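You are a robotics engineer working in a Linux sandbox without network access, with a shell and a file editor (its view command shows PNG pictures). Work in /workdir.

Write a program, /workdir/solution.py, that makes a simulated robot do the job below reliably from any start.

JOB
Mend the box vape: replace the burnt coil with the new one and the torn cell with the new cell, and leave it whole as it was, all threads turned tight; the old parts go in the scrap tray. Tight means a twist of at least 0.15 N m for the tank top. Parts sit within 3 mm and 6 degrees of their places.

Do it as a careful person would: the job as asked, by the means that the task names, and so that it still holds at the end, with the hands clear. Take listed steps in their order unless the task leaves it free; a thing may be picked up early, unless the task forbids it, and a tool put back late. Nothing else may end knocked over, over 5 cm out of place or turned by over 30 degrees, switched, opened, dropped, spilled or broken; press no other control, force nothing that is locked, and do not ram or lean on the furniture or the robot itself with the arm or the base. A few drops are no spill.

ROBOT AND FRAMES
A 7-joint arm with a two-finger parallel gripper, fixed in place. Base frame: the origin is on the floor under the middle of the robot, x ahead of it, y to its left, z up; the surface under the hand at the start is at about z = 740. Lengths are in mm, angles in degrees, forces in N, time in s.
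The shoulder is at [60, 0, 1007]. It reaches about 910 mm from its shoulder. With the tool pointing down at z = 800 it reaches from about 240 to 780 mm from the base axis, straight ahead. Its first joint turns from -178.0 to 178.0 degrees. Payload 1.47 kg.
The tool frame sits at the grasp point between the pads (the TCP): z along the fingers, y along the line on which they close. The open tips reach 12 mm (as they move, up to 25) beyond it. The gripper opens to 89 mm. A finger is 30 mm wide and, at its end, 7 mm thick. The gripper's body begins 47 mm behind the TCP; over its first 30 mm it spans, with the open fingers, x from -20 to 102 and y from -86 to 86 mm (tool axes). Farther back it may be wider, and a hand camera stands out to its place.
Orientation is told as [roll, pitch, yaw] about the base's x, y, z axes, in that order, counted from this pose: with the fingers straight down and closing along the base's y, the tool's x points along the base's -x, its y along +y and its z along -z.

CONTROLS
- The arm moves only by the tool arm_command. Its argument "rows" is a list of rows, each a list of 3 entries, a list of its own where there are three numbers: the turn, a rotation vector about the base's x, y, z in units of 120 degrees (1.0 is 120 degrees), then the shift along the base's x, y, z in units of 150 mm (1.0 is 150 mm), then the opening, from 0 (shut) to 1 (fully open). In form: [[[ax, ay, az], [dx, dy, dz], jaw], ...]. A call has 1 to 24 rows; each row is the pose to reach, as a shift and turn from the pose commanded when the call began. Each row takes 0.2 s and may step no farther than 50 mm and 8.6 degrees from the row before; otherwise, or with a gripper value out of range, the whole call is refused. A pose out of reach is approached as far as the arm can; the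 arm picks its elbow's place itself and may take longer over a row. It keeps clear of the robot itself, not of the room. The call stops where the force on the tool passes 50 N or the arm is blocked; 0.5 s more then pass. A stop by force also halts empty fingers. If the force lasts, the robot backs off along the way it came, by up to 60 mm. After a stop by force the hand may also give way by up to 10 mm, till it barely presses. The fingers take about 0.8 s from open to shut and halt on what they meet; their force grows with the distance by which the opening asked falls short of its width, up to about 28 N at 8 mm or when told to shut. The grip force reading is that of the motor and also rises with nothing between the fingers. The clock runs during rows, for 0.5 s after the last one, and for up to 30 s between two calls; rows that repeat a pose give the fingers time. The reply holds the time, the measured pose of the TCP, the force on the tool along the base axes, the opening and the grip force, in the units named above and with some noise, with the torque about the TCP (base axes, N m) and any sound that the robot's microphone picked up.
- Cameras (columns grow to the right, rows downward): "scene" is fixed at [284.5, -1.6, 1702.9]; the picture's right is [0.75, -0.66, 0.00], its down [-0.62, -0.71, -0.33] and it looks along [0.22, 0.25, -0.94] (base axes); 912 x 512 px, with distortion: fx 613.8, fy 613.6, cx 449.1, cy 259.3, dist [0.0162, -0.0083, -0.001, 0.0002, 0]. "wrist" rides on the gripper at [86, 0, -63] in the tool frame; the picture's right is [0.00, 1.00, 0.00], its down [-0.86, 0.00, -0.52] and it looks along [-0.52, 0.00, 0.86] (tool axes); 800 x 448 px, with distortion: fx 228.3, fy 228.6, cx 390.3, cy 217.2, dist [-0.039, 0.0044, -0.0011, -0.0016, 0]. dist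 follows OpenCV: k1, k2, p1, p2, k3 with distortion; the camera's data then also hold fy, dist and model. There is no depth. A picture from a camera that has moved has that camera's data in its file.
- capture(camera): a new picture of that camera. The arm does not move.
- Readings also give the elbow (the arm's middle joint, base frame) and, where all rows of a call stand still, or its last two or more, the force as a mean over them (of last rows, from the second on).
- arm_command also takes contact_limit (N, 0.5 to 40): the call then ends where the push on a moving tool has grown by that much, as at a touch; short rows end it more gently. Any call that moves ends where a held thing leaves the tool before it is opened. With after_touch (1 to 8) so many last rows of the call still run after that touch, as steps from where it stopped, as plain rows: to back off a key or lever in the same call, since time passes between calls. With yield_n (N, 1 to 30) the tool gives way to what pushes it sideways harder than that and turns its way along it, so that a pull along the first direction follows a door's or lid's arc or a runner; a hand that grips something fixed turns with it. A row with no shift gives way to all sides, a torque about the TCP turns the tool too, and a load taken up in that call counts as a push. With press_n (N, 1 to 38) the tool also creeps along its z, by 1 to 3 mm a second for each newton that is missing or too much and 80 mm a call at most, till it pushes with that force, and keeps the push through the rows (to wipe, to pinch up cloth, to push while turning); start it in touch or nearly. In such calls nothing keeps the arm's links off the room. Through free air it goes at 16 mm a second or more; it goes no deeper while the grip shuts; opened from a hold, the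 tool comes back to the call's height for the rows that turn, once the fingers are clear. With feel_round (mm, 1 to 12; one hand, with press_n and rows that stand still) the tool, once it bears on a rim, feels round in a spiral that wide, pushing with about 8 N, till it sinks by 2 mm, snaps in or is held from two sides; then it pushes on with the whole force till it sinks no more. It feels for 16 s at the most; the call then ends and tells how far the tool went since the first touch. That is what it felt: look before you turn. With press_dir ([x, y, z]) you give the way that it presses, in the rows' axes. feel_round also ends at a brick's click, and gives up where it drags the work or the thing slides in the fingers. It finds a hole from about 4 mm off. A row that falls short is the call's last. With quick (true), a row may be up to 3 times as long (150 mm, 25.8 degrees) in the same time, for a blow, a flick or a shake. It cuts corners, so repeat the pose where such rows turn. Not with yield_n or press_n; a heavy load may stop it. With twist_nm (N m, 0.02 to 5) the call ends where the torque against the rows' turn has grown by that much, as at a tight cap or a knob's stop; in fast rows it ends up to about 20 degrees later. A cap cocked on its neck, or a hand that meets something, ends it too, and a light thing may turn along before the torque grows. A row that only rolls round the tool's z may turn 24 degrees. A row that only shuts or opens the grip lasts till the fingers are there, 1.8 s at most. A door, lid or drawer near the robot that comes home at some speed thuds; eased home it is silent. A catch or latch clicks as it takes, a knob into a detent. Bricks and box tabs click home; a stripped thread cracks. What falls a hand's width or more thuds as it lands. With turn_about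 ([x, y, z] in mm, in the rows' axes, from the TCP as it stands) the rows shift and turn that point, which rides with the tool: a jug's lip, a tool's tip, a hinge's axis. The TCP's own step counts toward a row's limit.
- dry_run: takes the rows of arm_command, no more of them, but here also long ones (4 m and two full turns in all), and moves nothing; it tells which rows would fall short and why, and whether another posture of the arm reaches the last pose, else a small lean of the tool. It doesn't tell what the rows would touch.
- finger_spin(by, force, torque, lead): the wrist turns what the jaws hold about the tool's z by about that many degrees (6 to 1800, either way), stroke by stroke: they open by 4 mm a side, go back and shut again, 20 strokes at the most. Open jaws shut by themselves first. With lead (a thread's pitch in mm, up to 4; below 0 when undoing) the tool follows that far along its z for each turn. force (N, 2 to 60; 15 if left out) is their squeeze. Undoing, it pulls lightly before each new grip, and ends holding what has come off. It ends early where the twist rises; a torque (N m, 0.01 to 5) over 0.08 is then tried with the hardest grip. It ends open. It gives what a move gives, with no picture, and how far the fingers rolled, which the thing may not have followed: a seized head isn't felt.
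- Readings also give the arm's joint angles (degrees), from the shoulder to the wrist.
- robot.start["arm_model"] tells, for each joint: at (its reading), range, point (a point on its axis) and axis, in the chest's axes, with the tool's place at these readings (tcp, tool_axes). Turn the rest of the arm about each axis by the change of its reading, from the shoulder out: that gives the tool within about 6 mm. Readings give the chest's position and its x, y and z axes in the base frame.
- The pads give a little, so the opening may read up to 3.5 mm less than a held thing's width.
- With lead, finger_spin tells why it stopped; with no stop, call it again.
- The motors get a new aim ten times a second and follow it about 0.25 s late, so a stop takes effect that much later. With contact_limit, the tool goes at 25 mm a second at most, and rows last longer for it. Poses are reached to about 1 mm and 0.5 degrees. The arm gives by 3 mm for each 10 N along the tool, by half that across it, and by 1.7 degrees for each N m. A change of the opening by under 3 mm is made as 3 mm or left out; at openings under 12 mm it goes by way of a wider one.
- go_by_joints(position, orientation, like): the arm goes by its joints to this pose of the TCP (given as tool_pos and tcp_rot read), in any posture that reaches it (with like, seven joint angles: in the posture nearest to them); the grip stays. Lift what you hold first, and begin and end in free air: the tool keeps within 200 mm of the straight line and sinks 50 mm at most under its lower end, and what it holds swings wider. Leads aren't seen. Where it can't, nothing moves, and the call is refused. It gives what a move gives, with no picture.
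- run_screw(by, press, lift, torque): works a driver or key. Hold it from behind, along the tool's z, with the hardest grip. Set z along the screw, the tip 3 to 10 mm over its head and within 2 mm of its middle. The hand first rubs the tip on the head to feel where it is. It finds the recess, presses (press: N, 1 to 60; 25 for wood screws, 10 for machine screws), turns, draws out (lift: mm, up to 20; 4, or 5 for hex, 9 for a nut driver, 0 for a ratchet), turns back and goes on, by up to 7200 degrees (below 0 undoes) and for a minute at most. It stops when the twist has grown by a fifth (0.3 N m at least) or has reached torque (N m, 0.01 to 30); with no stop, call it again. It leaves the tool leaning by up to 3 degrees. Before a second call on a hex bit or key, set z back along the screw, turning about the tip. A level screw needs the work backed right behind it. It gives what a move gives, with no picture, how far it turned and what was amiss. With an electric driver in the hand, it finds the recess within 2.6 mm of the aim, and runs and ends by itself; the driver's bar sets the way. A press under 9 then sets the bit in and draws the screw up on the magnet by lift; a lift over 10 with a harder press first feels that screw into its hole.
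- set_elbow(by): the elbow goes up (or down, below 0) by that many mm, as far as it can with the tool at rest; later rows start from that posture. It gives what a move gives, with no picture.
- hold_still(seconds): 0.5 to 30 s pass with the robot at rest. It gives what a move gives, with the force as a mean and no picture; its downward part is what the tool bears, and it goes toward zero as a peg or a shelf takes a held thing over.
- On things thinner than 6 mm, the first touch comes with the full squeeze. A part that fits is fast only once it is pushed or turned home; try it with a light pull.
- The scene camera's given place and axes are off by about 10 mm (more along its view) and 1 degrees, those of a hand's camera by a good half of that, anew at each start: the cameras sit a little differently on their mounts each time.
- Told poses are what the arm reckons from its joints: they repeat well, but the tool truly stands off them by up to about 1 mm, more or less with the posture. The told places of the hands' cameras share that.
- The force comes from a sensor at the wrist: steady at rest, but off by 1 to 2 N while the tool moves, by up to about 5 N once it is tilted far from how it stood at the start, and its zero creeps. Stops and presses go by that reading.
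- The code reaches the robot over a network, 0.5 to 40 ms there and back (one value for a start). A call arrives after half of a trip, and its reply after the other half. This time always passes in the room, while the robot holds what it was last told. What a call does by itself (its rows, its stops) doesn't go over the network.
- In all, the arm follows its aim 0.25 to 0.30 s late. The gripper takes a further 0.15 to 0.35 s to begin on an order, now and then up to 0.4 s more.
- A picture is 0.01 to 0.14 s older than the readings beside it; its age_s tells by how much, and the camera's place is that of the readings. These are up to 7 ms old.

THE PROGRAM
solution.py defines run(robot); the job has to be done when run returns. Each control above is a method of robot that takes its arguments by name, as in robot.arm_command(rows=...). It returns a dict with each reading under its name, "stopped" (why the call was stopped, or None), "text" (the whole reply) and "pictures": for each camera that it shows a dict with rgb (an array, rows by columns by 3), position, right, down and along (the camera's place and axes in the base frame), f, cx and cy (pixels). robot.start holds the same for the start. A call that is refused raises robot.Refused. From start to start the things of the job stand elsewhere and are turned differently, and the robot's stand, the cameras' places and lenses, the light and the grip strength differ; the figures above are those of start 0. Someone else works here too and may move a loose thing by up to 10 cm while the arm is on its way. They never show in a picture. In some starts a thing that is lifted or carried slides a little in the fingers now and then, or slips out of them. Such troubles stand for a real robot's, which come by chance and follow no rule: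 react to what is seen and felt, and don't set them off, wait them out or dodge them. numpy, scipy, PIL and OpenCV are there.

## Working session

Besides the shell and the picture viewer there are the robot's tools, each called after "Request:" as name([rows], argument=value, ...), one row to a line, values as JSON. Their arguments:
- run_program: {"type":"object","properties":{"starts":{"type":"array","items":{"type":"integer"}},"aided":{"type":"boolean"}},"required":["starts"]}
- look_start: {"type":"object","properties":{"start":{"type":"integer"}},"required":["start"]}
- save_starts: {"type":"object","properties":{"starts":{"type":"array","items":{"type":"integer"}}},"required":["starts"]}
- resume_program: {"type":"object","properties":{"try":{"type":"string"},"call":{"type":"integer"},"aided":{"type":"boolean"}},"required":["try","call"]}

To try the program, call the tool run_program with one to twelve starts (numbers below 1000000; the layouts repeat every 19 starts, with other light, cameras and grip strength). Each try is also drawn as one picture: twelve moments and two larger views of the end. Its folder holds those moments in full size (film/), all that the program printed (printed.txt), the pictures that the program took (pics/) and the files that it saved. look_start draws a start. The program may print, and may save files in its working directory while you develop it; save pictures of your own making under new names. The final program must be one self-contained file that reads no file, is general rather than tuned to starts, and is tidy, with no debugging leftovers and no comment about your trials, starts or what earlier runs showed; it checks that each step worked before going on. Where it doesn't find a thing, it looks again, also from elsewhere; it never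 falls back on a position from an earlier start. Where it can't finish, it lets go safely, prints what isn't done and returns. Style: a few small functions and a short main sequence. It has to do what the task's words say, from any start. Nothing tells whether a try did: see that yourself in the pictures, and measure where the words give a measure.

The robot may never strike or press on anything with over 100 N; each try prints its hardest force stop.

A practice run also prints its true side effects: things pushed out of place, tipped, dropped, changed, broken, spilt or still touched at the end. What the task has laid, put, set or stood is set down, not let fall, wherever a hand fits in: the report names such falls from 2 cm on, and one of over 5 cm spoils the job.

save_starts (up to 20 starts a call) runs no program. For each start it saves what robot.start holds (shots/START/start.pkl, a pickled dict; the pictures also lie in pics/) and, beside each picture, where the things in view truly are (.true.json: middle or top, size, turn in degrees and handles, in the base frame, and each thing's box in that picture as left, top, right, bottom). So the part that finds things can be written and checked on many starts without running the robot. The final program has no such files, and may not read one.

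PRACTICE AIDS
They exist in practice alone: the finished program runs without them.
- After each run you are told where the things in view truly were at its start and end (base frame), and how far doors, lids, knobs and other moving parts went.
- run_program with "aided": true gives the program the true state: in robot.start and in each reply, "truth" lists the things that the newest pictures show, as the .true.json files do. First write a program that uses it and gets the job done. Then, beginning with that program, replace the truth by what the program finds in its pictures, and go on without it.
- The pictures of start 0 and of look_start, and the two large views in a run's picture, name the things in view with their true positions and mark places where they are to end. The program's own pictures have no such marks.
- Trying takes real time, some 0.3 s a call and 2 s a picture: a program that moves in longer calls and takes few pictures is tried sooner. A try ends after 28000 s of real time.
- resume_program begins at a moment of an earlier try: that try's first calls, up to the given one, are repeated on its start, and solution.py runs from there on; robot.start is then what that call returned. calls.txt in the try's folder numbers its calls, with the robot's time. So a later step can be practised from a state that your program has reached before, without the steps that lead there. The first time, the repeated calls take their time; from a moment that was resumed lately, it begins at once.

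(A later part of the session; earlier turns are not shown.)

```bash
cd /workdir/dev; cat p2_job.py
```

```text
# ---------------------------------------------------------------------------- the arm
# A stance is the TCP's x, y, z and the hand's roll, tilt (which raises the camera) and yaw.

RISE = np.array([0, 0, 1.0, 0, 0, 0])
SPIN = np.array([0, 0, 0, 0, 0, 1.0])
SHOULDER = np.array([60, 0, 1007])
WIDE_OPEN = 88.8
PLAY = 14  # how much wider than a part the fingers open
HIGH = 1060
TIP = 25  # how far the fingertips reach beyond the TCP
LEAN = -19  # the tilt at which a lying part is taken; a quarter turn from there stands it up
REGRASP, BLOCKED, OUT_OF_REACH = 400, 500, 1e6  # as costs

Load = namedtuple("Load", "part middle axis")  # a held part, in the tool's axes


class Slip(Trouble):
    """The held part has left the fingers."""


class OutOfReach(Trouble):
    """The arm fell short of where it was sent."""


def tool_axes(stance):
    return Rotation.from_euler("xyz", stance[..., 3:], degrees=True).as_matrix() * [-1, 1, -1]


def wound(yaw, place):
    """The yaw as the wrist counts it: its range is a full turn from the bearing of the place on."""
    return bearing(place) + (yaw - bearing(place)) % 360


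def in_reach(stances):
    along = tool_axes(stances)[..., 2]
    wrist = stances[:, :3] - 247 * along - SHOULDER
    stretch = np.hypot((wrist * along).sum(1), np.linalg.norm(np.cross(wrist, along), axis=1) - 76)
    twist = abs(stances[:, 5] - bearing(stances) - 180)
    # Tilted far, the hand has to point sideways, or the wrist would come down on the table.
    return (stretch > 250) & (stretch < 635) & np.where(stances[:, 4] > 40, abs(twist - 78) < 25, twist < 156)


class Arm:
    """The arm, its latest readings and what it holds."""

    def __init__(self, robot):
        self.robot, self.state = robot, robot.start
        self.opening, self.load = WIDE_OPEN, None

    @property
    def stance(self):
        place, (roll, tilt, yaw) = self.reading("tool_pos"), self.state["tcp_rot"]
        return np.r_[place, roll, tilt, wound(yaw, place)]

    def reading(self, name):
        return np.array(self.state[name], float)

    def heard(self, sound):
        return any(line.startswith("heard") and sound in line for line in self.state["text"].splitlines())

    def go(self, *way, mm=20, deg=7.5, rest=0, **options):
        """Move through the stances at so many mm and degrees a row; tells whether a stop ended the move."""
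        start = self.stance
        way = np.array([start, *way])
        steps = np.linalg.norm(np.diff(way, axis=0).reshape(-1, 2, 3), axis=2)
        marks = np.r_[0, np.cumsum((steps / [mm, deg]).max(1) + 1e-6)]
        way = interpolate.interp1d(marks, way, axis=0)(np.linspace(0, marks[-1], int(marks[-1]) + 2)[1:])
        for batch in np.array_split(way, np.ceil(len(way) / min(22, 170 // deg))):
            turns = Rotation.from_matrix(tool_axes(batch) @ tool_axes(start).T).as_rotvec(degrees=True)
            rows = [[list(turn / 120), list(shift / 150), self.opening / WIDE_OPEN]
                    for turn, shift in zip(turns, batch[:, :3] - start[:3])]
            self.state = self.robot.arm_command(rows=rows + rows[-1:] * rest, **options)
            start, stopped = batch[-1], self.state["stopped"]
            if self.load and (self.state["grip_width"] < 5 or "left the tool" in (stopped or "")):
                self.load = None
                raise Slip("a part slipped from the fingers")
            if stopped and not options:
                raise Trouble("the arm was stopped on its way")
            if stopped:
                return True
            if "out of reach" in self.state["text"]:
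                raise OutOfReach("the arm did not get where it was sent")
        return False

    def swing_to(self, place, twist):
        """Go high over a place by the joints, into the arm's plain posture."""
        side = bearing(place)
        with suppress(OutOfReach):
            self.shift(RISE * max(HIGH - self.stance[2], 0))
        self.state = self.robot.go_by_joints(position=list(at(place, HIGH)), orientation=[0, 0, side + twist],
                                             like=[side, 10, 0, 100, 0, 70, 180 - twist])

    def contorted(self):
        joints = self.reading("joint angles")
        return abs(joints[2]) > 75 or joints[5] < 0 and abs(self.stance[4]) < 10

    def shift(self, by, **options):
        return self.go(self.stance + by, **options)

    def touch(self, height):
        """Go down gently to a height; tells whether something was met."""
        return self.shift(RISE * (height - self.stance[2]), mm=2.5, contact_limit=2.5)

    def grip(self, opening):
        self.opening, self.load = opening, None
        self.shift(0, rest=1)

    def open_round(self, part):
        self.grip(2 * part.radius + PLAY)

    def release(self):
        self.grip(self.state["grip_width"] + PLAY)

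    def seize(self, part, pose):
        """Shut the fingers on a part; tells whether they hold it."""
        opening, axes = self.opening, tool_axes(self.stance)
        self.grip(0)
        width = self.state["grip_width"]
        if not min(2 * part.radius, opening - PLAY) - 2.5 < width < opening - PLAY + 4:
            self.grip(opening)
            return False
        axis = axis_of(pose) @ axes
        axis[1] *= abs(axis[1]) > 0.7 or width > 2 * part.radius + 2.5  # the pads square up a part by its flanks
        self.load = Load(part, (pose[:3] - self.stance[:3]) @ axes * [1, 0, 1], unit(axis))
        return True

    def pieces(self, stances):
        """Points of each piece of the hand and of its load, at each stance."""
        half = (self.state["grip_width"] if self.load else self.opening) / 2
        points = [block((-15, 15), (-half - 7, half + 7), (13, TIP), step=8),
                  block((-15, 15), (-half - 15, half + 15), (-15, 13), step=14),
                  block((-20, 20), (-half - 45, half + 45), (-47, -15), step=16),
                  block((-22, 22), (-68, 68), (-80, -47), step=17),
                  block((68, 104), (-20, 20), (-80, -47), step=20),  # the camera
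                  block((-58, 104), (-25, 25), (-130, -80), step=18),
                  block((-50, 50), (-68, 68), (-280, -80), step=25)]
        if self.load:
            part, middle, axis = self.load
            side = unit(np.cross(axis, [1, 1, 1]))
            points += [middle + part.edges[:, 0] @ [np.cross(side, axis), side, axis]]
        return [stances[:, None, :3] + each @ tool_axes(stances).transpose(0, 2, 1) for each in points]

    def lowest(self, stance):
        return min(piece[..., 2].min() for piece in self.pieces(stance[None]))


def grasps(part, pose, skew):
    """Stances for taking hold of a loose part, and the cost of each in further handling.

    A lying part is taken by its flanks at a skew of 0, and by its ends at one of 90.
    """
    floor = pose[2] - part.below(pose[4])
    if abs(pose[4]) == 90:
        best, tip = (0 if pose[4] > 0 else LEAN), at(pose, floor + part.bite)
        yaws = [(bearing(pose) + twist, 0) for twist in range(30, 331, 10)]
    elif skew:
        best, tip = 0, at(pose, floor)
        yaws = [(pose[3] + turn, REGRASP + 5 * min(skew, 90 - skew)) for turn in (skew, -skew, 180 + skew, 180 - skew)]
    else:
        best = LEAN + np.clip(pose[4], 0, 30)
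        tip = at(pose[:3] + axis_of(pose) * max(16 - part.height / 2, part.height / 20), floor)
        yaws = [(pose[3] + 180, 0), (pose[3], REGRASP)]
    stances, costs = [], []
    tilts = [(best, 0), (0, 1), (15, 10), (-15, 10), (30, 20), (-28, 30), (39, 70)]
    for (tilt, extra), (yaw, cost), aside in product(tilts, yaws, (0, -9, 9)):
        stance = np.r_[tip, 0, tilt, wound(yaw, tip)]
        across, _, along = tool_axes(stance).T
        lift = max(floor + 1.2 + 15 * abs(across[2]) - tip[2] - aside * across[2], 0)  # to stay off the floor
        if tip[2] + lift < pose[2] + part.below(-pose[4]) - 5:
            stances.append(stance + np.r_[aside * across - TIP * along + lift * UP, 0, 0, 0])
            costs.append(max(cost, REGRASP * bool(extra or aside)) + extra + 6 * abs(aside))
    return np.array(stances), np.array(costs)


def righting_tilt(load):
    """The tilt at which the held part stands upright, or else comes closest to that by quarter turns."""
    upright = np.degrees(np.arctan2(load.axis[0], -load.axis[2]))
    tilts = (upright + np.array([0, -90, 90, 180]) + 180) % 360 - 180
    return tilts[np.argmax((tilts > -32) & (tilts < 76))]


# ---------------------------------------------------------------------------- the job

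LOOK_HEIGHT = 930
MARGIN = 12  # kept under the hand and its load on the way
LEANING = (-45, -20, 20, 45)  # slopes of a part that rests against something
PITCH = 0.75  # of the tank top's thread, which takes three turns
STROKE = 300
TIGHT = 0.28
PROBES = [np.r_[0.65 * np.sqrt(turn) * heading(137.5 * turn), 0, 0, 0] for turn in range(25)]  # a spiral


class Job:
    """What is known of the vape and the table, and the steps of the work."""

    def __init__(self, robot):
        self.robot, self.arm = robot, Arm(robot)
        self.mount, self.vape, self.map, self.views = np.zeros(6), None, None, []
        self.fitted = {TOP: -3 * PITCH, GLASS: 0, OLD_COIL: 0, CAP: -1, OLD_CELL: 0}  # how far over its seat each is
        self.last_seen, self.blocked = {}, []

    # ---- looking

    def look(self, camera="wrist"):
        return View(self.robot.capture(camera=camera)["pictures"][camera], self.mount * (camera == "wrist"))

    def look_round(self, near):
        """Take views from all sides of a place, or as close to it as the hand may go; returns their centre."""
        allowed = self.map.grid[~self.map.wide & (abs(apart(self.map.grid, 0 * UP) - 545) < 140)]
        centre = allowed[apart(allowed, near).argmin()]
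        turns = list(zip(bearing(centre) + np.arange(36, 360, 72), (25, -25, 0, 25, -25)))
        self.views = []
        for yaw, aside in turns[::1 if self.arm.stance[5] < turns[2][0] else -1]:
            stance = np.r_[at(centre + aside * heading(yaw + 90), LOOK_HEIGHT), 0, 0, yaw]
            self.travel(self.raised(stance[None])[0])
            if not self.arm.load and self.arm.opening != WIDE_OPEN:
                self.arm.grip(WIDE_OPEN)
            self.views.append(self.look())
        return centre

    def survey(self, near):
        centre = self.look_round(near)
        self.map.update(self.views, centre)

    def locate(self):
        """Find the vape, and by it how the hand's camera sits on its mount."""
        guesses = [sight_stand(self.look("scene"), 0 * UP, 840), *(560 * heading(np.array([0, 35, -35, 70, -70])))]
        for guess in (guess for guess in guesses if guess is not None):
            self.arm.swing_to(0.9 * guess, 50)
            stand = sight_stand(self.look(), guess, 260)
            if stand is not None:
                self.map = Map(stand)
                centre = self.look_round(stand)
                vape, mount, score = fit_vape(self.views, stand)
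                if score > 0.35:
                    self.vape, self.mount = vape, mount
                    return self.map.update(self.views, centre)
        raise Trouble("the vape was not found")

    def find(self, part):
        """The pose of a loose part. Looks where it was last seen, then all round the vape."""
        checked, doubtful = self.stand(0) | (apart(self.map.grid, 0 * UP) > 830), []
        for other in self.last_seen.keys() - {part}:
            checked |= self.map.covered(other.outline(self.last_seen[other]), other.radius)
        ring = at(self.vape, 0) + 230 * heading(self.vape[2] + np.array([180, 240, 300, 0, 120, 60]))
        for centre in [self.last_seen.get(part, self.vape), *ring]:
            for _ in range(3):
                self.survey(centre)
                close = self.map.covered([centre], 16) | self.map.filled & self.map.covered([centre], 50)
                pose, score = search(self.views, part, self.map.places(close & ~checked))
                failed_grasps = sum(apart(stance, pose) < 40 for stance in self.blocked)
                if score * 0.85 ** failed_grasps > part.sure:
                    return pose
                doubtful.append((pose, score))
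                if part.sure / 2 < score < part.sure and part in self.last_seen:  # it may have fallen against something
                    doubtful.append(search(self.views, part, self.map.places(self.map.covered([pose], 15)), LEANING))
                checked |= self.map.covered([centre], 35) | self.map.covered([pose], 20)
                farther = self.map.filled & self.map.covered([centre], 350)
                centre, score = search(self.views, part, self.map.places(farther & ~checked))
                if score < part.sure / 2:
                    break
            pose, score = max(doubtful, key=lambda result: result[1])
            if score > part.sure:
                return pose
        raise Trouble(f"the {part.name} was not found")

    # ---- getting about

    def stand(self, box):
        """The squares that one of the stand's boxes covers."""
        local = abs((self.map.grid - at(self.vape, 0)) @ about_z(self.vape[2]))
        return (local[..., :2] < np.add(STAND_BOXES[box][:2], 3)).all(-1)

    def vape_heights(self):
        """The heights of the stand and of the vape as it now is."""
        heights = 30 * self.stand(0) + 63 * self.stand(2)
        for part in self.fitted:
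            under = self.map.covered([self.over(part, 0)], 18)
            heights[under] = np.maximum(heights[under], part.seat + part.height - TABLE)
        return heights

    def heights(self, without=None):
        """The map's heights, with the vape and the parts that were set down."""
        heights = self.map.heights.copy()
        if without:
            heights[self.map.taken_by(without, self.last_seen[without])] = 0
        for part, pose in self.last_seen.items():
            under = self.map.covered(part.outline(pose), part.radius + 2) & (part is not without)
            heights[under] = np.maximum(heights[under], 2 * part.below(pose[4]) + TRAY_FLOOR)
        return heights if self.vape is None else np.where(self.stand(0), self.vape_heights(), heights)

    def raised(self, stances):
        """The stances, lifted over the things, whose flanks count as steep slopes.

        An empty hand also stays over any part that is not on the map.
        """
        ground = cv2.dilate(self.heights().clip(TRAY_FLOOR if self.arm.load else 65), np.ones((3, 3)))
        for _ in range(15):
            ground = np.maximum(ground, cv2.dilate(ground, np.ones((3, 3))) - 4 * SQUARE)
        points = np.hstack(self.arm.pieces(stances))
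        lack = (TABLE + MARGIN + ground[self.map.squares(points)] - points[..., 2]).max(1)
        return stances + RISE * np.maximum(lack, 0)[:, None]

    def travel(self, goal):
        """Go over whatever stands between and gently down to a stance; tells whether nothing was in the way."""
        for _ in range(3):
            corners = np.repeat([self.arm.stance, goal], 2, 0)
< truncated lines 310-311 >
...1, 6))
            way[:, 2] = ndimage.maximum_filter1d(way[:, 2], 5)
            with suppress(OutOfReach):
                for leg in (way[:1], way):
                    if abs(leg[-1] - self.arm.stance).max() > 1:
                        self.arm.go(*leg, rest=1)
                if not self.arm.contorted():
                    break
            self.arm.swing_to(500 * heading(bearing(self.arm.stance)), np.clip(goal[5] - bearing(goal), 40, 320))
        if apart(self.arm.stance, goal) > 5 or self.arm.stance[2] > goal[2] + 1.5 and self.arm.touch(goal[2]):
            self.blocked.append(goal)
            return False
        return True

    def rate(self, stances, without=None):
        """The cost of each stance, counting reach, room, the way there and what was in the way before."""
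        pieces = self.arm.pieces(stances)
        costs = 0.05 * abs(stances[:, 5] - self.arm.stance[5])
        costs += 7 * (16 - self.map.room(pieces, self.heights(without))).clip(0).sum(0)
        costs += 80 * (-self.map.room(pieces, self.vape_heights() + self.map.leaflet)).clip(0).sum(0)
        costs += OUT_OF_REACH * ~(in_reach(stances) & in_reach(stances + 50 * RISE))
        for blocked in self.blocked:
            costs += BLOCKED * (apart(stances, blocked) < 7) * (abs(stances - blocked)[:, 4:] < [10, 25]).all(1)
        return costs

    def over(self, part, height):
        """The stance with the fingertips at a height over the part's seat, and the camera away from the tank."""
        place = at(self.vape, part.seat + height + TIP) + part.station * heading(self.vape[2])
        return np.r_[place, 0, 0, np.clip(wound(self.vape[2] + 180, place), bearing(place) + 30, bearing(place) + 330)]

    def seated(self, part, lift):
        """The pose of a part in the vape."""
        return np.r_[at(self.over(part, 0), part.seat + lift + part.height / 2), 0, 90]

    # ---- loose parts

    def grasp_for(self, part, pose):
        """Open the fingers for the best grasp of a loose part; returns its stance."""
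        options = []
        for skew in (0,) if abs(pose[4]) == 90 else (0, 18, 36, 72, 90):
            self.arm.opening = min(heading(skew) @ [2 * part.radius, part.height, 0] + PLAY, WIDE_OPEN)
            stances, costs = grasps(part, pose, skew)
            options += zip(costs + self.rate(stances, without=part), stances, repeat(self.arm.opening))
        cost, stance, opening = min(options, key=lambda option: option[0])
        if cost > OUT_OF_REACH / 2:
            raise Trouble(f"the {part.name} is out of reach")
        self.arm.grip(opening)
        return stance

    def pick(self, part):
        """Take hold of a part that stands or lies loose, after a look from close by; tells whether that worked."""
        pose = self.last_seen[part] = self.find(part)
        for _ in range(2):
            stance = self.grasp_for(part, pose)
            hover = stance + RISE * (pose[2] + part.below(-pose[4]) + 10 - self.arm.lowest(stance))
            if not self.travel(hover):
                return False
            seen, score = refine_either_way([self.look()], part, pose)
            if score < 0.45 * part.sure or apart(seen, pose) > 12:  # moved, or hidden from this side
                break
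            if axis_of(seen) @ axis_of(pose) > 0:
                return self.close_on(part, pose, stance[2])
            pose = self.last_seen[part] = end_for_end(pose)
        self.blocked.append(hover)
        return False

    def close_on(self, part, pose, height):
        """Go down round a loose part and seize it; tells whether that worked."""
        hover = self.arm.stance
        self.arm.touch(height)
        if self.arm.stance[2] > height + 4.5 or not self.arm.seize(part, pose):
            self.blocked.append(hover)
            self.arm.go(hover, mm=8)
            return False
        del self.last_seen[part]
        self.map.heights[self.map.taken_by(part, pose)] = 0
        return True

    def spot_for(self, load, scrap):
        """The stance for setting the load down: in the tray as it is, or on the table and as upright as can be."""
        room = within((self.map.tray_floor if scrap else self.map.bare) & (self.heights() == 0))[::4, ::4]
        spots = self.map.grid[::4, ::4][room > 0] + UP * TRAY_FLOOR * scrap
        costs = 8 * np.maximum(55 - room[room > 0], 0) + apart(spots, self.vape) + 0.5 * apart(spots, self.arm.stance)
        costs += 3 * np.maximum(apart(spots, 0 * UP) - 650, 0)
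        tilt = self.arm.stance[4] if scrap or load.axis[1] else righting_tilt(load)
        best = np.repeat(np.argsort(costs)[:150], 15)
        stances = np.zeros((len(best), 6))
        stances[:, 4], stances[:, 5] = tilt, bearing(spots[best]) + np.resize(np.arange(40, 321, 20), len(best))
        stances[:, :3] = spots[best] - tool_axes(stances) @ load.middle
        stances[:, 2] += spots[0, 2] - self.arm.lowest(stances[0])
        costs, axes = costs[best] + self.rate(stances), tool_axes(stances) @ load.axis
        if not scrap and axes[0, 2] < 0.5:  # it will lie, so there must be room for the grasp that stands it up
            again = np.c_[spots[best] + 30 * UP, np.tile([0, LEAN], (len(best), 1)), wound(bearing(axes) + 180, stances)]
            costs += self.rate(again) / 2
        return stances[costs.argmin()]

    def put(self, part):
        """Set the held part down: an old one in the scrap tray, any other on a free spot."""
        load, scrap = self.arm.load, part in (OLD_COIL, OLD_CELL)
        for last_try in (False, False, True):
            stance = self.spot_for(load, scrap)
            down = not self.travel(stance + 20 * RISE) or self.arm.touch(stance[2] - 8)
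            if down and abs(self.arm.stance - stance)[:3].max() < (10 if last_try else 3 + stance[4] / 20):
                break
            self.blocked.append(stance)
            self.survey(stance)
        else:
            raise Trouble(f"there is no place for the {part.name}")
        middle, axis = np.array([load.middle, load.axis]) @ tool_axes(stance).T
        self.last_seen[part] = np.r_[stance[:3] + middle, bearing(axis), np.degrees(np.arcsin(axis[2]))]
        self.arm.release()
        self.arm.shift(RISE * (part.height + 10), mm=10)
        return True

    # ---- parts in the vape

    def feel(self, part):
        """How far over its seat the part stands in the vape, or None if it is not there."""
        home = self.over(part, part.height)
        self.travel(home + RISE * (part.depth + 8))
        self.arm.grip(0)
        touched = self.arm.touch(home[2] - 4)
        lift = self.arm.stance[2] - home[2]
        self.arm.shift(RISE * 12)
        return lift if touched else None

    def take(self, part, lift):
        """Take a part out of the vape, where it stands so far over its seat; tells whether that worked."""
        self.survey(self.vape)
        self.arm.open_round(part)
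        stance, hover = self.over(part, part.bite + lift), self.over(part, part.height + lift + 10)
        if not self.travel(hover) or self.arm.touch(stance[2]) or not self.arm.seize(part, self.seated(part, lift)):
            self.arm.go(hover, mm=8)
            return False
        if part is TOP:
            self.unscrew(lift)
        if part is CAP and part in self.fitted:
            self.pop()
        self.fitted.pop(part, None)
        self.arm.go(np.r_[self.over(part, part.bite + part.depth + 5)[:5], self.arm.stance[5]], mm=8)
        return True

    def seat(self, part):
        """Put the held part in its seat; tells whether it sits. If it cannot go in as it is held, it is set down."""
        load, home = self.arm.load, self.over(part, 0)
        home[:3] = self.seated(part, 0)[:3] - tool_axes(home) @ load.middle
        entry = home + RISE * (part.depth + 5)
        if load.axis[2] < -0.998 and abs(load.middle[0]) < 4 and self.travel(entry):
            for probe in PROBES:
                self.arm.go(entry + probe, mm=8)
                if not self.arm.touch(home[2] - 8):
                    break
                if self.arm.stance[2] < home[2] + part.slack:
                    return self.leave(part)
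                self.arm.shift(RISE * 3)
            self.arm.go(entry)
        self.put(part)
        return False

    def leave(self, part):
        """Let go of a part in the vape and feel whether it sits."""
        self.arm.release()
        self.arm.go(self.over(part, part.height + 12), mm=10)
        self.fitted[part] = 0
        lift = self.feel(part)
        if lift is None or lift > 1.6:
            del self.fitted[part]
            self.last_seen[part] = self.seated(part, 0)
        return part in self.fitted

    # ---- the thread and the snap fit

    def regrip(self, twist, lift):
        """Take a new grip on the tank top, with the wrist so far along its range."""
        stance = self.over(TOP, TOP.bite + lift)
        stance[5] = bearing(stance) + twist
        self.arm.open_round(TOP)
        self.arm.shift(SPIN * (stance[5] - self.arm.stance[5]), deg=22)
        self.arm.go(stance)
        if not self.arm.seize(TOP, self.seated(TOP, lift)):
            raise Trouble("the tank top is not where it should be")

    def unscrew(self, lift):
        """Turn the tank top till a light pull no longer has the vape's weight on it."""
        rise = PITCH * STROKE / 360
        for _ in range(7):
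            self.regrip(30, min(lift, 0))
            self.arm.shift(RISE * rise + SPIN * STROKE, deg=22)
            lift += rise
            if lift > 0:
                before = self.arm.stance
                self.arm.shift(RISE * 4, mm=2, rest=1)
                if self.arm.reading("ft_force")[2] > -1.5:
                    return
                self.arm.go(before)
        raise Trouble("the tank top does not come off")

    def screw(self):
        """Turn the tank top down, slowly toward the end of its thread, and then tight."""
        sink = PITCH * STROKE / 360
        self.arm.open_round(TOP)
        self.arm.go(self.over(TOP, TOP.bite), mm=8)
        for stroke in range(7):
            self.regrip(330, max(-sink * stroke, -3 * PITCH))
            self.arm.shift(-RISE)
            pace = dict(deg=22, twist_nm=0.2) if stroke < 3 else dict(deg=4, twist_nm=0.12)
            if self.arm.shift(-RISE * sink - SPIN * STROKE, **pace):
                break
        self.regrip(120, -3 * PITCH)
        for _ in range(30):
            self.arm.shift(-2 * SPIN)
            if self.arm.reading("moment")[2] > TIGHT:
                self.arm.release()
                return self.arm.shift(RISE * 40, mm=10)
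        raise Trouble("the tank top does not get tight")

    def pop(self):
        """Cant the cap so that the vape jams in its stand, and pull till the cap comes loose."""
        arm, yaw = self.arm, self.arm.stance[5]
        side, axis = heading(yaw - 90), heading(yaw)
        force, moment = arm.reading("ft_force"), arm.reading("moment")
        arm.shift(RISE * 1.5)
        for _ in range(30):
            push = (force - arm.reading("ft_force")) @ side
            cant = (moment - arm.reading("moment")) @ axis + 0.015 * push
            if push > 7 and cant > 0.1:
                break
            arm.shift(np.r_[side * np.clip((8 - push) * 0.15, -1, 1), np.clip((0.3 - cant) * 1.5, -0.7, 0.7), 0, 0],
                      turn_about=[0, 0, -90])
        for _ in range(15):
            arm.shift(np.r_[-tool_axes(arm.stance)[:, 2], 0, 0, 0])
            if arm.heard("pop"):
                return arm.go(self.over(CAP, CAP.bite + 9), mm=2, deg=1)
        raise Trouble("the cell cap does not come off")

    def press(self):
        """Press the cap with the shut fingertips till it snaps home."""
        self.arm.touch(self.over(CAP, CAP.height - 4)[2])
        for _ in range(25):
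            self.arm.shift(-1.5 * RISE)
            snapped = self.arm.heard("snap")
            if snapped or self.arm.reading("ft_force")[2] > 38:
                break
        self.arm.shift(RISE * 40, mm=4)
        if not snapped:
            raise Trouble("the cell cap does not snap home")

    # ---- whole steps

    def grasp(self, part):
        """Take hold of a part, wherever it is; tells whether that worked."""
        lift = self.fitted.get(part)
        if lift is None and part in self.last_seen and apart(self.last_seen[part], self.over(part, 0)) < 30:
            lift = self.feel(part)
        if lift is None:
            return self.pick(part)
        self.last_seen.pop(part, None)
        return self.take(part, lift)

    def bring(self, part, deliver):
        """Grasp a part and deliver it, anew if it slips or has been moved."""
        self.blocked = []
        for _ in range(16):
            try:
                if self.grasp(part) and deliver(part):
                    return
            except Slip:
                self.last_seen[part] = np.r_[self.arm.stance[:3], 0, 90]
        raise Trouble(f"the {part.name} could not be brought to its place")

    def check_scrap(self, part):
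        if not self.map.tray[self.map.squares(self.find(part))]:
            self.bring(part, self.put)

    def let_go(self):
        """Set down what is held and lift the hand clear."""
        with suppress(Trouble, self.robot.Refused):
            if self.arm.load and self.arm.load.part not in self.fitted:
                self.put(self.arm.load.part)
        with suppress(Trouble, self.robot.Refused):
            if self.arm.load:
                self.arm.touch(TABLE + TIP)
                self.arm.release()
            self.arm.shift(RISE * max(LOOK_HEIGHT - self.arm.stance[2], 0), mm=10)


def run(robot):
    job = Job(robot)
    steps = [
        ("find the vape", job.locate),
        ("unscrew the tank top", lambda: job.bring(TOP, job.put)),
        ("lift off the glass", lambda: job.bring(GLASS, job.put)),
        ("scrap the burnt coil", lambda: job.bring(OLD_COIL, job.put)),
        ("fit the new coil", lambda: job.bring(NEW_COIL, job.seat)),
        ("fit the glass", lambda: job.bring(GLASS, job.seat)),
        ("fit the tank top", lambda: job.bring(TOP, job.seat)),
        ("turn it tight", job.screw),
        ("pull off the cell cap", lambda: job.bring(CAP, job.put)),
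        ("scrap the torn cell", lambda: job.bring(OLD_CELL, job.put)),
        ("fit the new cell", lambda: job.bring(NEW_CELL, job.seat)),
        ("fit the cell cap", lambda: job.bring(CAP, job.seat)),
        ("press it home", job.press),
        ("check that the burnt coil is in the tray", lambda: job.check_scrap(OLD_COIL)),
        ("check that the torn cell is in the tray", lambda: job.check_scrap(OLD_CELL)),
    ]
    for done, (_, step) in enumerate(steps):
        try:
            step()
        except (Trouble, robot.Refused) as trouble:
            print(f"Stopped: {trouble}. Not done:", "; ".join(name for name, _ in steps[done:]))
            return job.let_go()
    print("The vape is mended and the old parts are in the scrap tray.")
```

```bash
cd /workdir/dev; sed -n 305,315p p2_job.py; cat hv.py; cat h3.py; cat t17.py; cat ds.py; cat c1.py; cat spy.py; cat inject.py; cat lg.sh; cat sm.py; ls ../runs | tail -30; nproc
```

```text
    def travel(self, goal):
        """Go over whatever stands between and gently down to a stance; tells whether nothing was in the way."""
        for _ in range(3):
            corners = np.repeat([self.arm.stance, goal], 2, 0)
            corners[1:3, 4] = np.minimum(corners[1:3, 4], 20)  # the hand turns only while it is nearly upright
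            way = self.raised(np.linspace(corners[:-1], corners[1:], 50, axis=1).reshape(-1, 6))
            way[:, 2] = ndimage.maximum_filter1d(way[:, 2], 5)
            with suppress(OutOfReach):
                for leg in (way[:1], way):
                    if abs(leg[-1] - self.arm.stance).max() > 1:
# harness: compare variants of a part's model
from ds import *
import sol, multiprocessing as mp
cv2.setNumThreads(1); np.set_printoptions(suppress=True,precision=2,linewidth=200)
VAR={}; PART=[None]
def one(job):
    r,fs=job; part=PART[0]; vape,m=calib(r); D=[load(f) for f in fs]; V=[View(d['pic'],m) for d in D]; c=np.mean([d['pos'] for d in D],0)
    J=Job.__new__(Job); J.vape=vape; J.map=M=Map(vape); M.update(V,c); out=[]
    wanted=M.filled&~J.stand(0)&M.covered([c],350)&(apart(M.grid,0*UP)<830)
    tp=true_pose(D[-1],part,vape); near=M.covered(part.outline(tp),part.radius+8)
    for o in (TOP,GLASS,CAP,OLD_COIL,OLD_CELL):
        q=true_pose(D[-1],o,vape)
        if o is not part and q is not None: wanted&=~M.covered(o.outline(q),o.radius)
    for k,P in VAR.items():
        p,s=search(V,P,M.places(wanted&near|M.covered([c],16)&near))
        if p is not None: out.append((k,r[8:],os.path.basename(fs[0])[:4],True,s,apart(tp,c),p,tp))
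        p,s=search(V,P,M.places(wanted&~near))
        if p is not None and apart(p,tp)>part.radius+6: out.append((k,r[8:],os.path.basename(fs[0])[:4],False,s,apart(p,c),p,tp))
    return out
def jobs_for(part,n,pref='0'):
    J={0:[],1:[],2:[],3:[]}
    for r in NEW:
        if r[8:]<pref: continue
        seen=set()
        for fs in surveys(r):
            d=pickle.load(open(fs[-1],'rb')); tp=true_pose(d,part,None)
            if tp is None: continue
            dist=apart(tp,np.array(d['pos'])); key=(tuple((tp[:2]//5)),dist>70)
            if key not in seen and dist<300: seen.add(key); J[2*int(tp[4]==90)+int(dist>70)].append((r,fs))
    rs=np.random.default_rng(0)
    return sum(([v[i] for i in rs.permutation(len(v))[:m]] for v,m in zip(J.values(),n)),[])
def ang(x): return np.degrees(np.arccos(np.clip((abs if PART[0] is GLASS else float)(axis_of(x[6])@axis_of(x[7])),-1,1)))
def main(part,n=(10,6,12,6),pref='0'):
    PART[0]=part; R=sum(mp.Pool(2).map(one,jobs_for(part,n,pref),1),[]); pickle.dump(R,open('/tmp/Rh.pkl','wb'))
    for k in VAR:
        print('==',k)
        for st in (0,1):
            for far in (0,1):
                X=sorted([x for x in R if x[0]==k and x[3] and (x[7][4]==90)==st and (x[5]>70)==far],key=lambda x:x[4])
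                print('  ','LS'[st],['near','far '][far],' '.join(f"{x[4]*100:.0f}"+(f"/{apart(x[6],x[7]):.1f}" if apart(x[6],x[7])>2+3*far else '')+(f"<{ang(x):.0f}" if ang(x)>4+20*far else '') for x in X))
        print('   false',' '.join(f"{x[4]*100:.0f}@{x[5]:.0f}" for x in sorted([x for x in R if x[0]==k and not x[3]],key=lambda x:-x[4])[:10]))
from hv import *
def C(marks,paints,stripes=(),profile=COIL['profile']): return Part("new coil",profile,marks,paints,sure=.3,bite=9,station=0,seat=0,depth=0,slack=0,slopes=(90,0),stripes=stripes)
PAINTS['ring']=((-0.6,0.42,0.2),(0.7,0.2,0.22))
PAINTS['w2']=((0.35,0.04,0.09),(0.5,0.08,0.08)); GLINTS['w2']=0.1
PAINTS['s2']=((-0.3,0.03,0.05),(0.9,0.14,0.2)); GLINTS['s2']=0.12
P2=[(3,6.5,"ring"),(8,6.3,"chrome"),(15,6.5,"white"),(24,2,"w2")]
P3=[(3,6.5,"ring"),(8,6.3,"s2"),(15,6.5,"w2"),(24,2,"w2")]
P4=[(3,6.5,"ring"),(15,6.5,"w2"),(24,2,"w2")]
M1=[(24,4),(11.5,6.5),(18.5,6.5)]
VAR.update(e=C(M1,P2,[(8,6.3)]),f=C(M1,P3,[(8,6.3)]),g=C(M1,P4,[(8,6.3)]))
main(NEW_COIL,(12,4,12,10),'030')
# end-for-end scores of lying parts: survey and hover
from ds import *
import multiprocessing as mp
cv2.setNumThreads(1)
def one(job):
    r,fs,name=job; part=PARTS[name]; vape,m=calib(r); D=[load(f) for f in fs]; V=[View(d['pic'],m) for d in D]
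    tp=true_pose(D[-1],part,vape)
    a=refine(V,part,tp.copy()); b=refine(V,part,tp+[0,0,0,180,0])
    return name,r[8:],os.path.basename(fs[0])[:4],len(fs),round(float(apart(tp,np.mean([d['pos'] for d in D],0)))),round(a[1],2),round(b[1],2),round(float(apart(a[0],tp)),1),round(float(apart(b[0],tp)),1),tp[:2].round()
if __name__=='__main__':
    jobs=[]
    for name in sys.argv[1:]:
        part=PARTS[name]
        for r in NEW:
            seen=set()
            for fs in surveys(r)+[[f] for f in sorted(glob.glob(r+'/v*_pick.pkl'))]:
                d=pickle.load(open(fs[-1],'rb')); tp=true_pose(d,part,None)
                if tp is None or abs(tp[4])>45 or apart(tp,np.array(d['pos']))>(70 if len(fs)>1 else 40): continue
                key=(tuple(tp[:2]//5),len(fs))
                if key not in seen: seen.add(key); jobs.append((r,fs,name))
    for x in mp.Pool(2).map(one,jobs,1): print(*x)
from crops import *
import t1,os
PARTS={p.name:p for p in (NEW_COIL,OLD_COIL,NEW_CELL,OLD_CELL,TOP,GLASS,CAP)}
def calib(r): return (t1.H[r][:3],t1.H[r][3:]) if r in t1.H else mount_of(r)
def true_pose(d,part,vape):
    t=d['truth'].get(part.name)
    if t is None or t['centre'][2]>790 or (d['w']<2*part.radius+3 and apart(np.array(t['centre']),np.array(d['pos']))<30): return None
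    fl=744.5 if t['foot_top_z'][0]>742.5 else 740
    if part is TOP and 60<t['tilt']<100:
        c=np.array(t['centre'],float); p=np.r_[0,0,0,bearing(np.array(d['truth']['drip tip']['centre'],float)-c),90-t['tilt']]; p[:3]=c+6.8*axis_of(p); p[2]=fl+part.below(p[4]); return p
    if t['tilt']<10 or (part is GLASS and t['tilt']>170): return np.r_[t['centre'][:2],fl+part.height/2,0,90]
    if abs(t['tilt']-90)<15: return np.r_[t['centre'][:2],fl+part.radius,t['yaw']-90,0]
def surveys(r):
    fs=sorted(glob.glob(r+'/v*_survey.pkl'))
    if fs: return [fs]
    fs=sorted(glob.glob(r+'/v*_look_round.pkl')); out=[]; cur=[]
    for f in fs:
        k=int(os.path.basename(f)[1:4])
        if cur and k!=last+1: cur=[]
        cur.append(f); last=k
        if len(cur)==5: out.append(cur); cur=[]
    return out
NEW=[r for r in sorted(glob.glob('../runs/0[2-9]*')) if os.path.exists(r+'/log.txt') and glob.glob(r+'/v*_look_round.pkl')]
from crops import *
ims=[]
for spec in sys.argv[2:]:
    r,a,*c=spec.split(':'); r='../runs/'+r; a=int(a); m=mount_of(r)[1]
    for d in pics(r,a,a+5): ims.append(crop(d,m,[float(x) for x in c] if len(c)==3 else d['truth'][c[0]]['centre'],int(sys.argv[1]),max(1,150//int(sys.argv[1]))))
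mont(ims,5,'/tmp/a.png')


# ---------------------------------------------------------------- development wrapper
import pickle as _pickle, sys as _sys, time as _time, traceback as _tb
Rot=Rotation
_LOG=open('log.txt','w',buffering=1)
np.set_printoptions(suppress=True,precision=2,linewidth=200)
_DIA={'tank top':30,'tank glass':30,'cell cap':27.5,'burnt coil':13,'torn cell':18,'new coil':13,'new cell':18}
_WATCH=tuple(_DIA)+('spares holder','scrap tray','box vape')
class Spy:
    def __init__(s,robot):
        s._r=robot; s.start=robot.start; s.Refused=robot.Refused; s.n=0; s.calls=0; s.T={}; s.ref={}; s.last=robot.start; s.tag='x'; s.inhand=None; s.trace=[]
        s.note(robot.start,'start')
    def say(s,*a): print(f'#{s.calls} t={s.last.get("time")} v{s.n}',*a,file=_LOG)
    def note(s,r,name):
        if 'tool_pos' in r: s.last=r
        tr={t['name']:t for t in r.get('truth') or []}
        l=s.last
        if 'tool_pos' not in l: return
        p=np.array(l['tool_pos']); R=Rot.from_euler('xyz',l['tcp_rot'],degrees=True).as_matrix()@np.diag([-1.,1,-1])
        for line in (r.get('text') or '').split('\n'):
            if line.startswith('heard'): s.say(line)
        if r.get('stopped') and 'as much as was asked' not in r['stopped'] and 'amount asked' not in r['stopped']: s.say('STOP',r['stopped'][:110],l['tool_pos'],l['ft_force'])
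        s.T.update(tr)
        if 'short' in (r.get('text') or '') and name=='arm_command': s.say('SHORT',r['text'][:400].replace('\n',' | '),l['joint angles'])
        s.trace.append((s.calls,name,l.get('time'),l['tool_pos'],l['tcp_rot'],l['grip_width'],l['ft_force'],l['moment'],l['joint angles'],{n:(t.get('centre'),t.get('tilt'),t.get('yaw')) for n,t in tr.items() if n in _WATCH}))
        loc={n:R.T@(np.array(t['centre'],float)-p) for n,t in s.T.items() if n in _DIA}
        gripping=l['grip_force']>10 and l['grip_width']>3
        if s.inhand and not gripping:
            n=s.inhand[0]; s.inhand=None; s.ref[n]=s.T[n]
            if l['grip_width']<3: s.say('LOST',n,s.T[n]['centre'],'tilt',s.T[n].get('tilt'),'tcp',p)
        if gripping and not s.inhand:
            c=[n for n in loc if abs(_DIA[n]-l['grip_width'])<2 and abs(loc[n][1])<5 and np.hypot(loc[n][0],loc[n][2]-25)<40]
            if c:
                n=min(c,key=lambda n:np.hypot(loc[n][0],loc[n][2]-22)); s.inhand=[n,loc[n]]
                if np.abs(loc[n][:2]).max()>1.6: s.say('held off',n,loc[n].round(1))
        if s.inhand and s.inhand[0] in tr:
            n=s.inhand[0]
            if np.abs(loc[n]-s.inhand[1]).max()>2.1:
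                s.say('SLID',n,s.inhand[1].round(1),'->',loc[n].round(1),'tilt',s.T[n].get('tilt'),'w',l['grip_width'],'tcp',p); s.inhand[1]=loc[n]
        for n,t in tr.items():
            if n not in _WATCH: continue
            old=s.ref.setdefault(n,t)
            if s.inhand and s.inhand[0]==n: continue
            if np.abs(np.array(t['centre'])-old['centre']).max()>7:
                s.say('MOVED',n,old['centre'],'->',t['centre'],'tilt',t.get('tilt'),'yaw',old.get('yaw'),t.get('yaw'),'w',l['grip_width'],'tcp',p); s.ref[n]=t
    def __getattr__(s,name):
        f=getattr(s._r,name)
        def g(**k):
            r=f(**k); s.calls+=1
            s.note(r,name)
            if name=='capture':
                s.tag=_sys._getframe(2).f_code.co_name
                pic=dict(r['pictures'][k['camera']]); pic['png']=cv2.imencode('.png',pic.pop('rgb'))[1]
                _pickle.dump(dict(pic=pic,pos=s.last['tool_pos'],rot=s.last['tcp_rot'],w=s.last['grip_width'],truth=dict(s.T),seen=[t['name'] for t in r.get('truth') or []],call=s.calls),open(f'v{s.n:03d}_{s.tag}.pkl','wb')); s.n+=1
            return r
        return g
_run=run
_SPY=[None]
def _fmt(x):
    if isinstance(x,Part): return x.name
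    if isinstance(x,Load): return 'load'
    if isinstance(x,np.ndarray): return str(x.round(1)) if x.size<10 else f'[{len(x)}]'
    if isinstance(x,(float,np.floating)): return f'{x:.2f}'
    if isinstance(x,(tuple,list)): return '('+' '.join(_fmt(y) for y in x if not isinstance(y,View))+')'
    return '' if isinstance(x,(Job,Arm)) else getattr(x,'__name__',str(x))
def _watch(owner,name,extra=None,before=False):
    f=owner[name] if isinstance(owner,dict) else getattr(owner,name)
    def g(*a,**k):
        if before: _SPY[0].say('>>',name,_fmt(a))
        r=f(*a,**k)
        if not before and not (name=='refine' and len(a[0])>1 and not k): _SPY[0].say(name,_fmt(a),'=',_fmt(r),extra(a,r) if extra else '')
        return r
    g.__name__=name
    if isinstance(owner,dict): owner[name]=g
    else: setattr(owner,name,g)
def _err(part,pose):
    t=_SPY[0].T.get(part.name)
    return '' if t is None or pose is None else f"err {(pose[:3]-t['centre']).round(1)} tilt {t.get('tilt')}"
_G=globals()
_watch(_G,'search',lambda a,r:_err(a[1],r[0])); _watch(_G,'refine',lambda a,r:_err(a[1],r[0])); _watch(_G,'fit_vape'); _watch(_G,'sight_stand')
for _n in ('bring','screw','press','check_scrap','put','seat','pop'): _watch(Job,_n,before=True)
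for _n in ('feel','grasp_for','spot_for','look_round','pick','take','leave'): _watch(Job,_n)
_watch(Arm,'swing_to',before=True); _watch(Job,'screw',lambda a,r:''); _watch(Arm,'touch',lambda a,r:f'{a[0].stance[:3].round(1)} +{a[0].stance[2]-a[1]:.1f}')
_watch(Arm,'seize',lambda a,r:f"w {a[0].state['grip_width']} "+(_fmt(a[0].load.middle) if r else ''))
def run(robot):
    if 'tool_pos' not in robot.start: robot.start=robot.hold_still(seconds=0.5)
    spy=_SPY[0]=Spy(robot)
    try: _run(spy)
    except Exception: spy.say(_tb.format_exc()); print(_tb.format_exc()[-400:])
    finally:
        spy.say('LAST',spy.last['text'][:600].replace('\n',' | ')); spy.say('END',{n:(spy.T[n]['centre'],spy.T[n].get('tilt')) for n in _DIA if n in spy.T},'cpu',_time.process_time()); _pickle.dump(spy.trace,open('trace.pkl','wb'))

# ---- development only: drop parts on purpose
_rs=np.random.default_rng(int(_time.time()*1000)%2**31)
_dropped={}
_KEYS=[('tank top','put'),('tank glass','put'),('burnt coil','put'),('new coil','seat'),('tank glass','seat'),('tank top','seat'),('cell cap','put'),('torn cell','put'),('new cell','seat'),('cell cap','seat')]
_w=np.array([1,1,.4,2,1,1,1,.4,1.5,1]); _CHOSEN=[_KEYS[i] for i in _rs.choice(10,N_DROP,replace=False,p=_w/_w.sum())]
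_go=Arm.go
def _go2(self,*way,**k):
    f=_sys._getframe(1)
    if self.load and len(way)>10 and f.f_code.co_name=='travel':
        job=f.f_locals['self']; key=(self.load.part.name,_sys._getframe(2).f_code.co_name)
        if key not in _dropped and abs(self.stance[4])<3 and sum(_dropped.values())<N_DROP:
            w=np.array(way); d=apart(w,job.vape); ok=[i for i in range(52,98) if NEAR[0]<d[i]<NEAR[1]]
            _dropped[key]=int(len(ok)>0 and key in _CHOSEN)
            if _dropped[key]:
                n=int(_rs.choice(ok)); _go(self,*way[:n],**{**k,'rest':0}); v=heading(_rs.random()*360)*10/150
                _SPY[0].say('DROP',key,self.stance.round())
                self.robot.arm_command(rows=[[[0,0,0],list(v*(i+1)),(2*self.load.part.radius+10)/88.8] for i in range(3)])
                self.state=self.robot.arm_command(rows=[[[0,0,0],[0,0,0.1],0]]*2); self.load=None; self.opening=0
                raise Slip("dropped")
    return _go(self,*way,**k)
Arm.go=_go2
# lg.sh RUN [from-pattern]
grep -v "touch (.*= False\|look_round\|choose\|seize ( tank top\|take (\|leave (\|sight_stand\|END" /workdir/runs/$1/log.txt | sed -n "/${2:-fit_vape}/,\$p" | sed 's/  */ /g; s/(() /(/' | cut -c1-170
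import sys,re,glob,os
for r in sorted(glob.glob(f'/workdir/runs/{sys.argv[1]}*'),key=lambda r:int(r.split('start')[1])):
    L=open(r+'/log.txt').read().split('\n'); P=open(r+'/printed.txt').read()
    ev=[l for l in L if re.search(r' (LOST|SHORT|DROP|MOVED|STOP|Traceback|swing_to)',l) and 'contact' not in l and ' t=0.0 ' not in l]
    n=lambda k:sum(k in l for l in L)
    print(os.path.basename(r),P[:60].strip(),'| surveys',n(' look_round ('),'picks',n(' pick ('),'puts',n('>> put'),'probes',sum(1 for l in L if ' touch (' in l and '= True' in l))
    for l in ev[:int(sys.argv[2]) if len(sys.argv)>2 else 6]: print('    ',re.sub(' +',' ',l)[:150])
037_start4
037_start5
037_start6
037_start7
037_start8
037_start9
038_start0
038_start1
038_start10
038_start11
038_start2
038_start3
038_start4
038_start5
038_start6
038_start7
038_start8
038_start9
039_start10
039_start11
039_start12
039_start13
039_start14
039_start15
039_start16
039_start2
039_start6
039_start7
039_start8
039_start9
2
```

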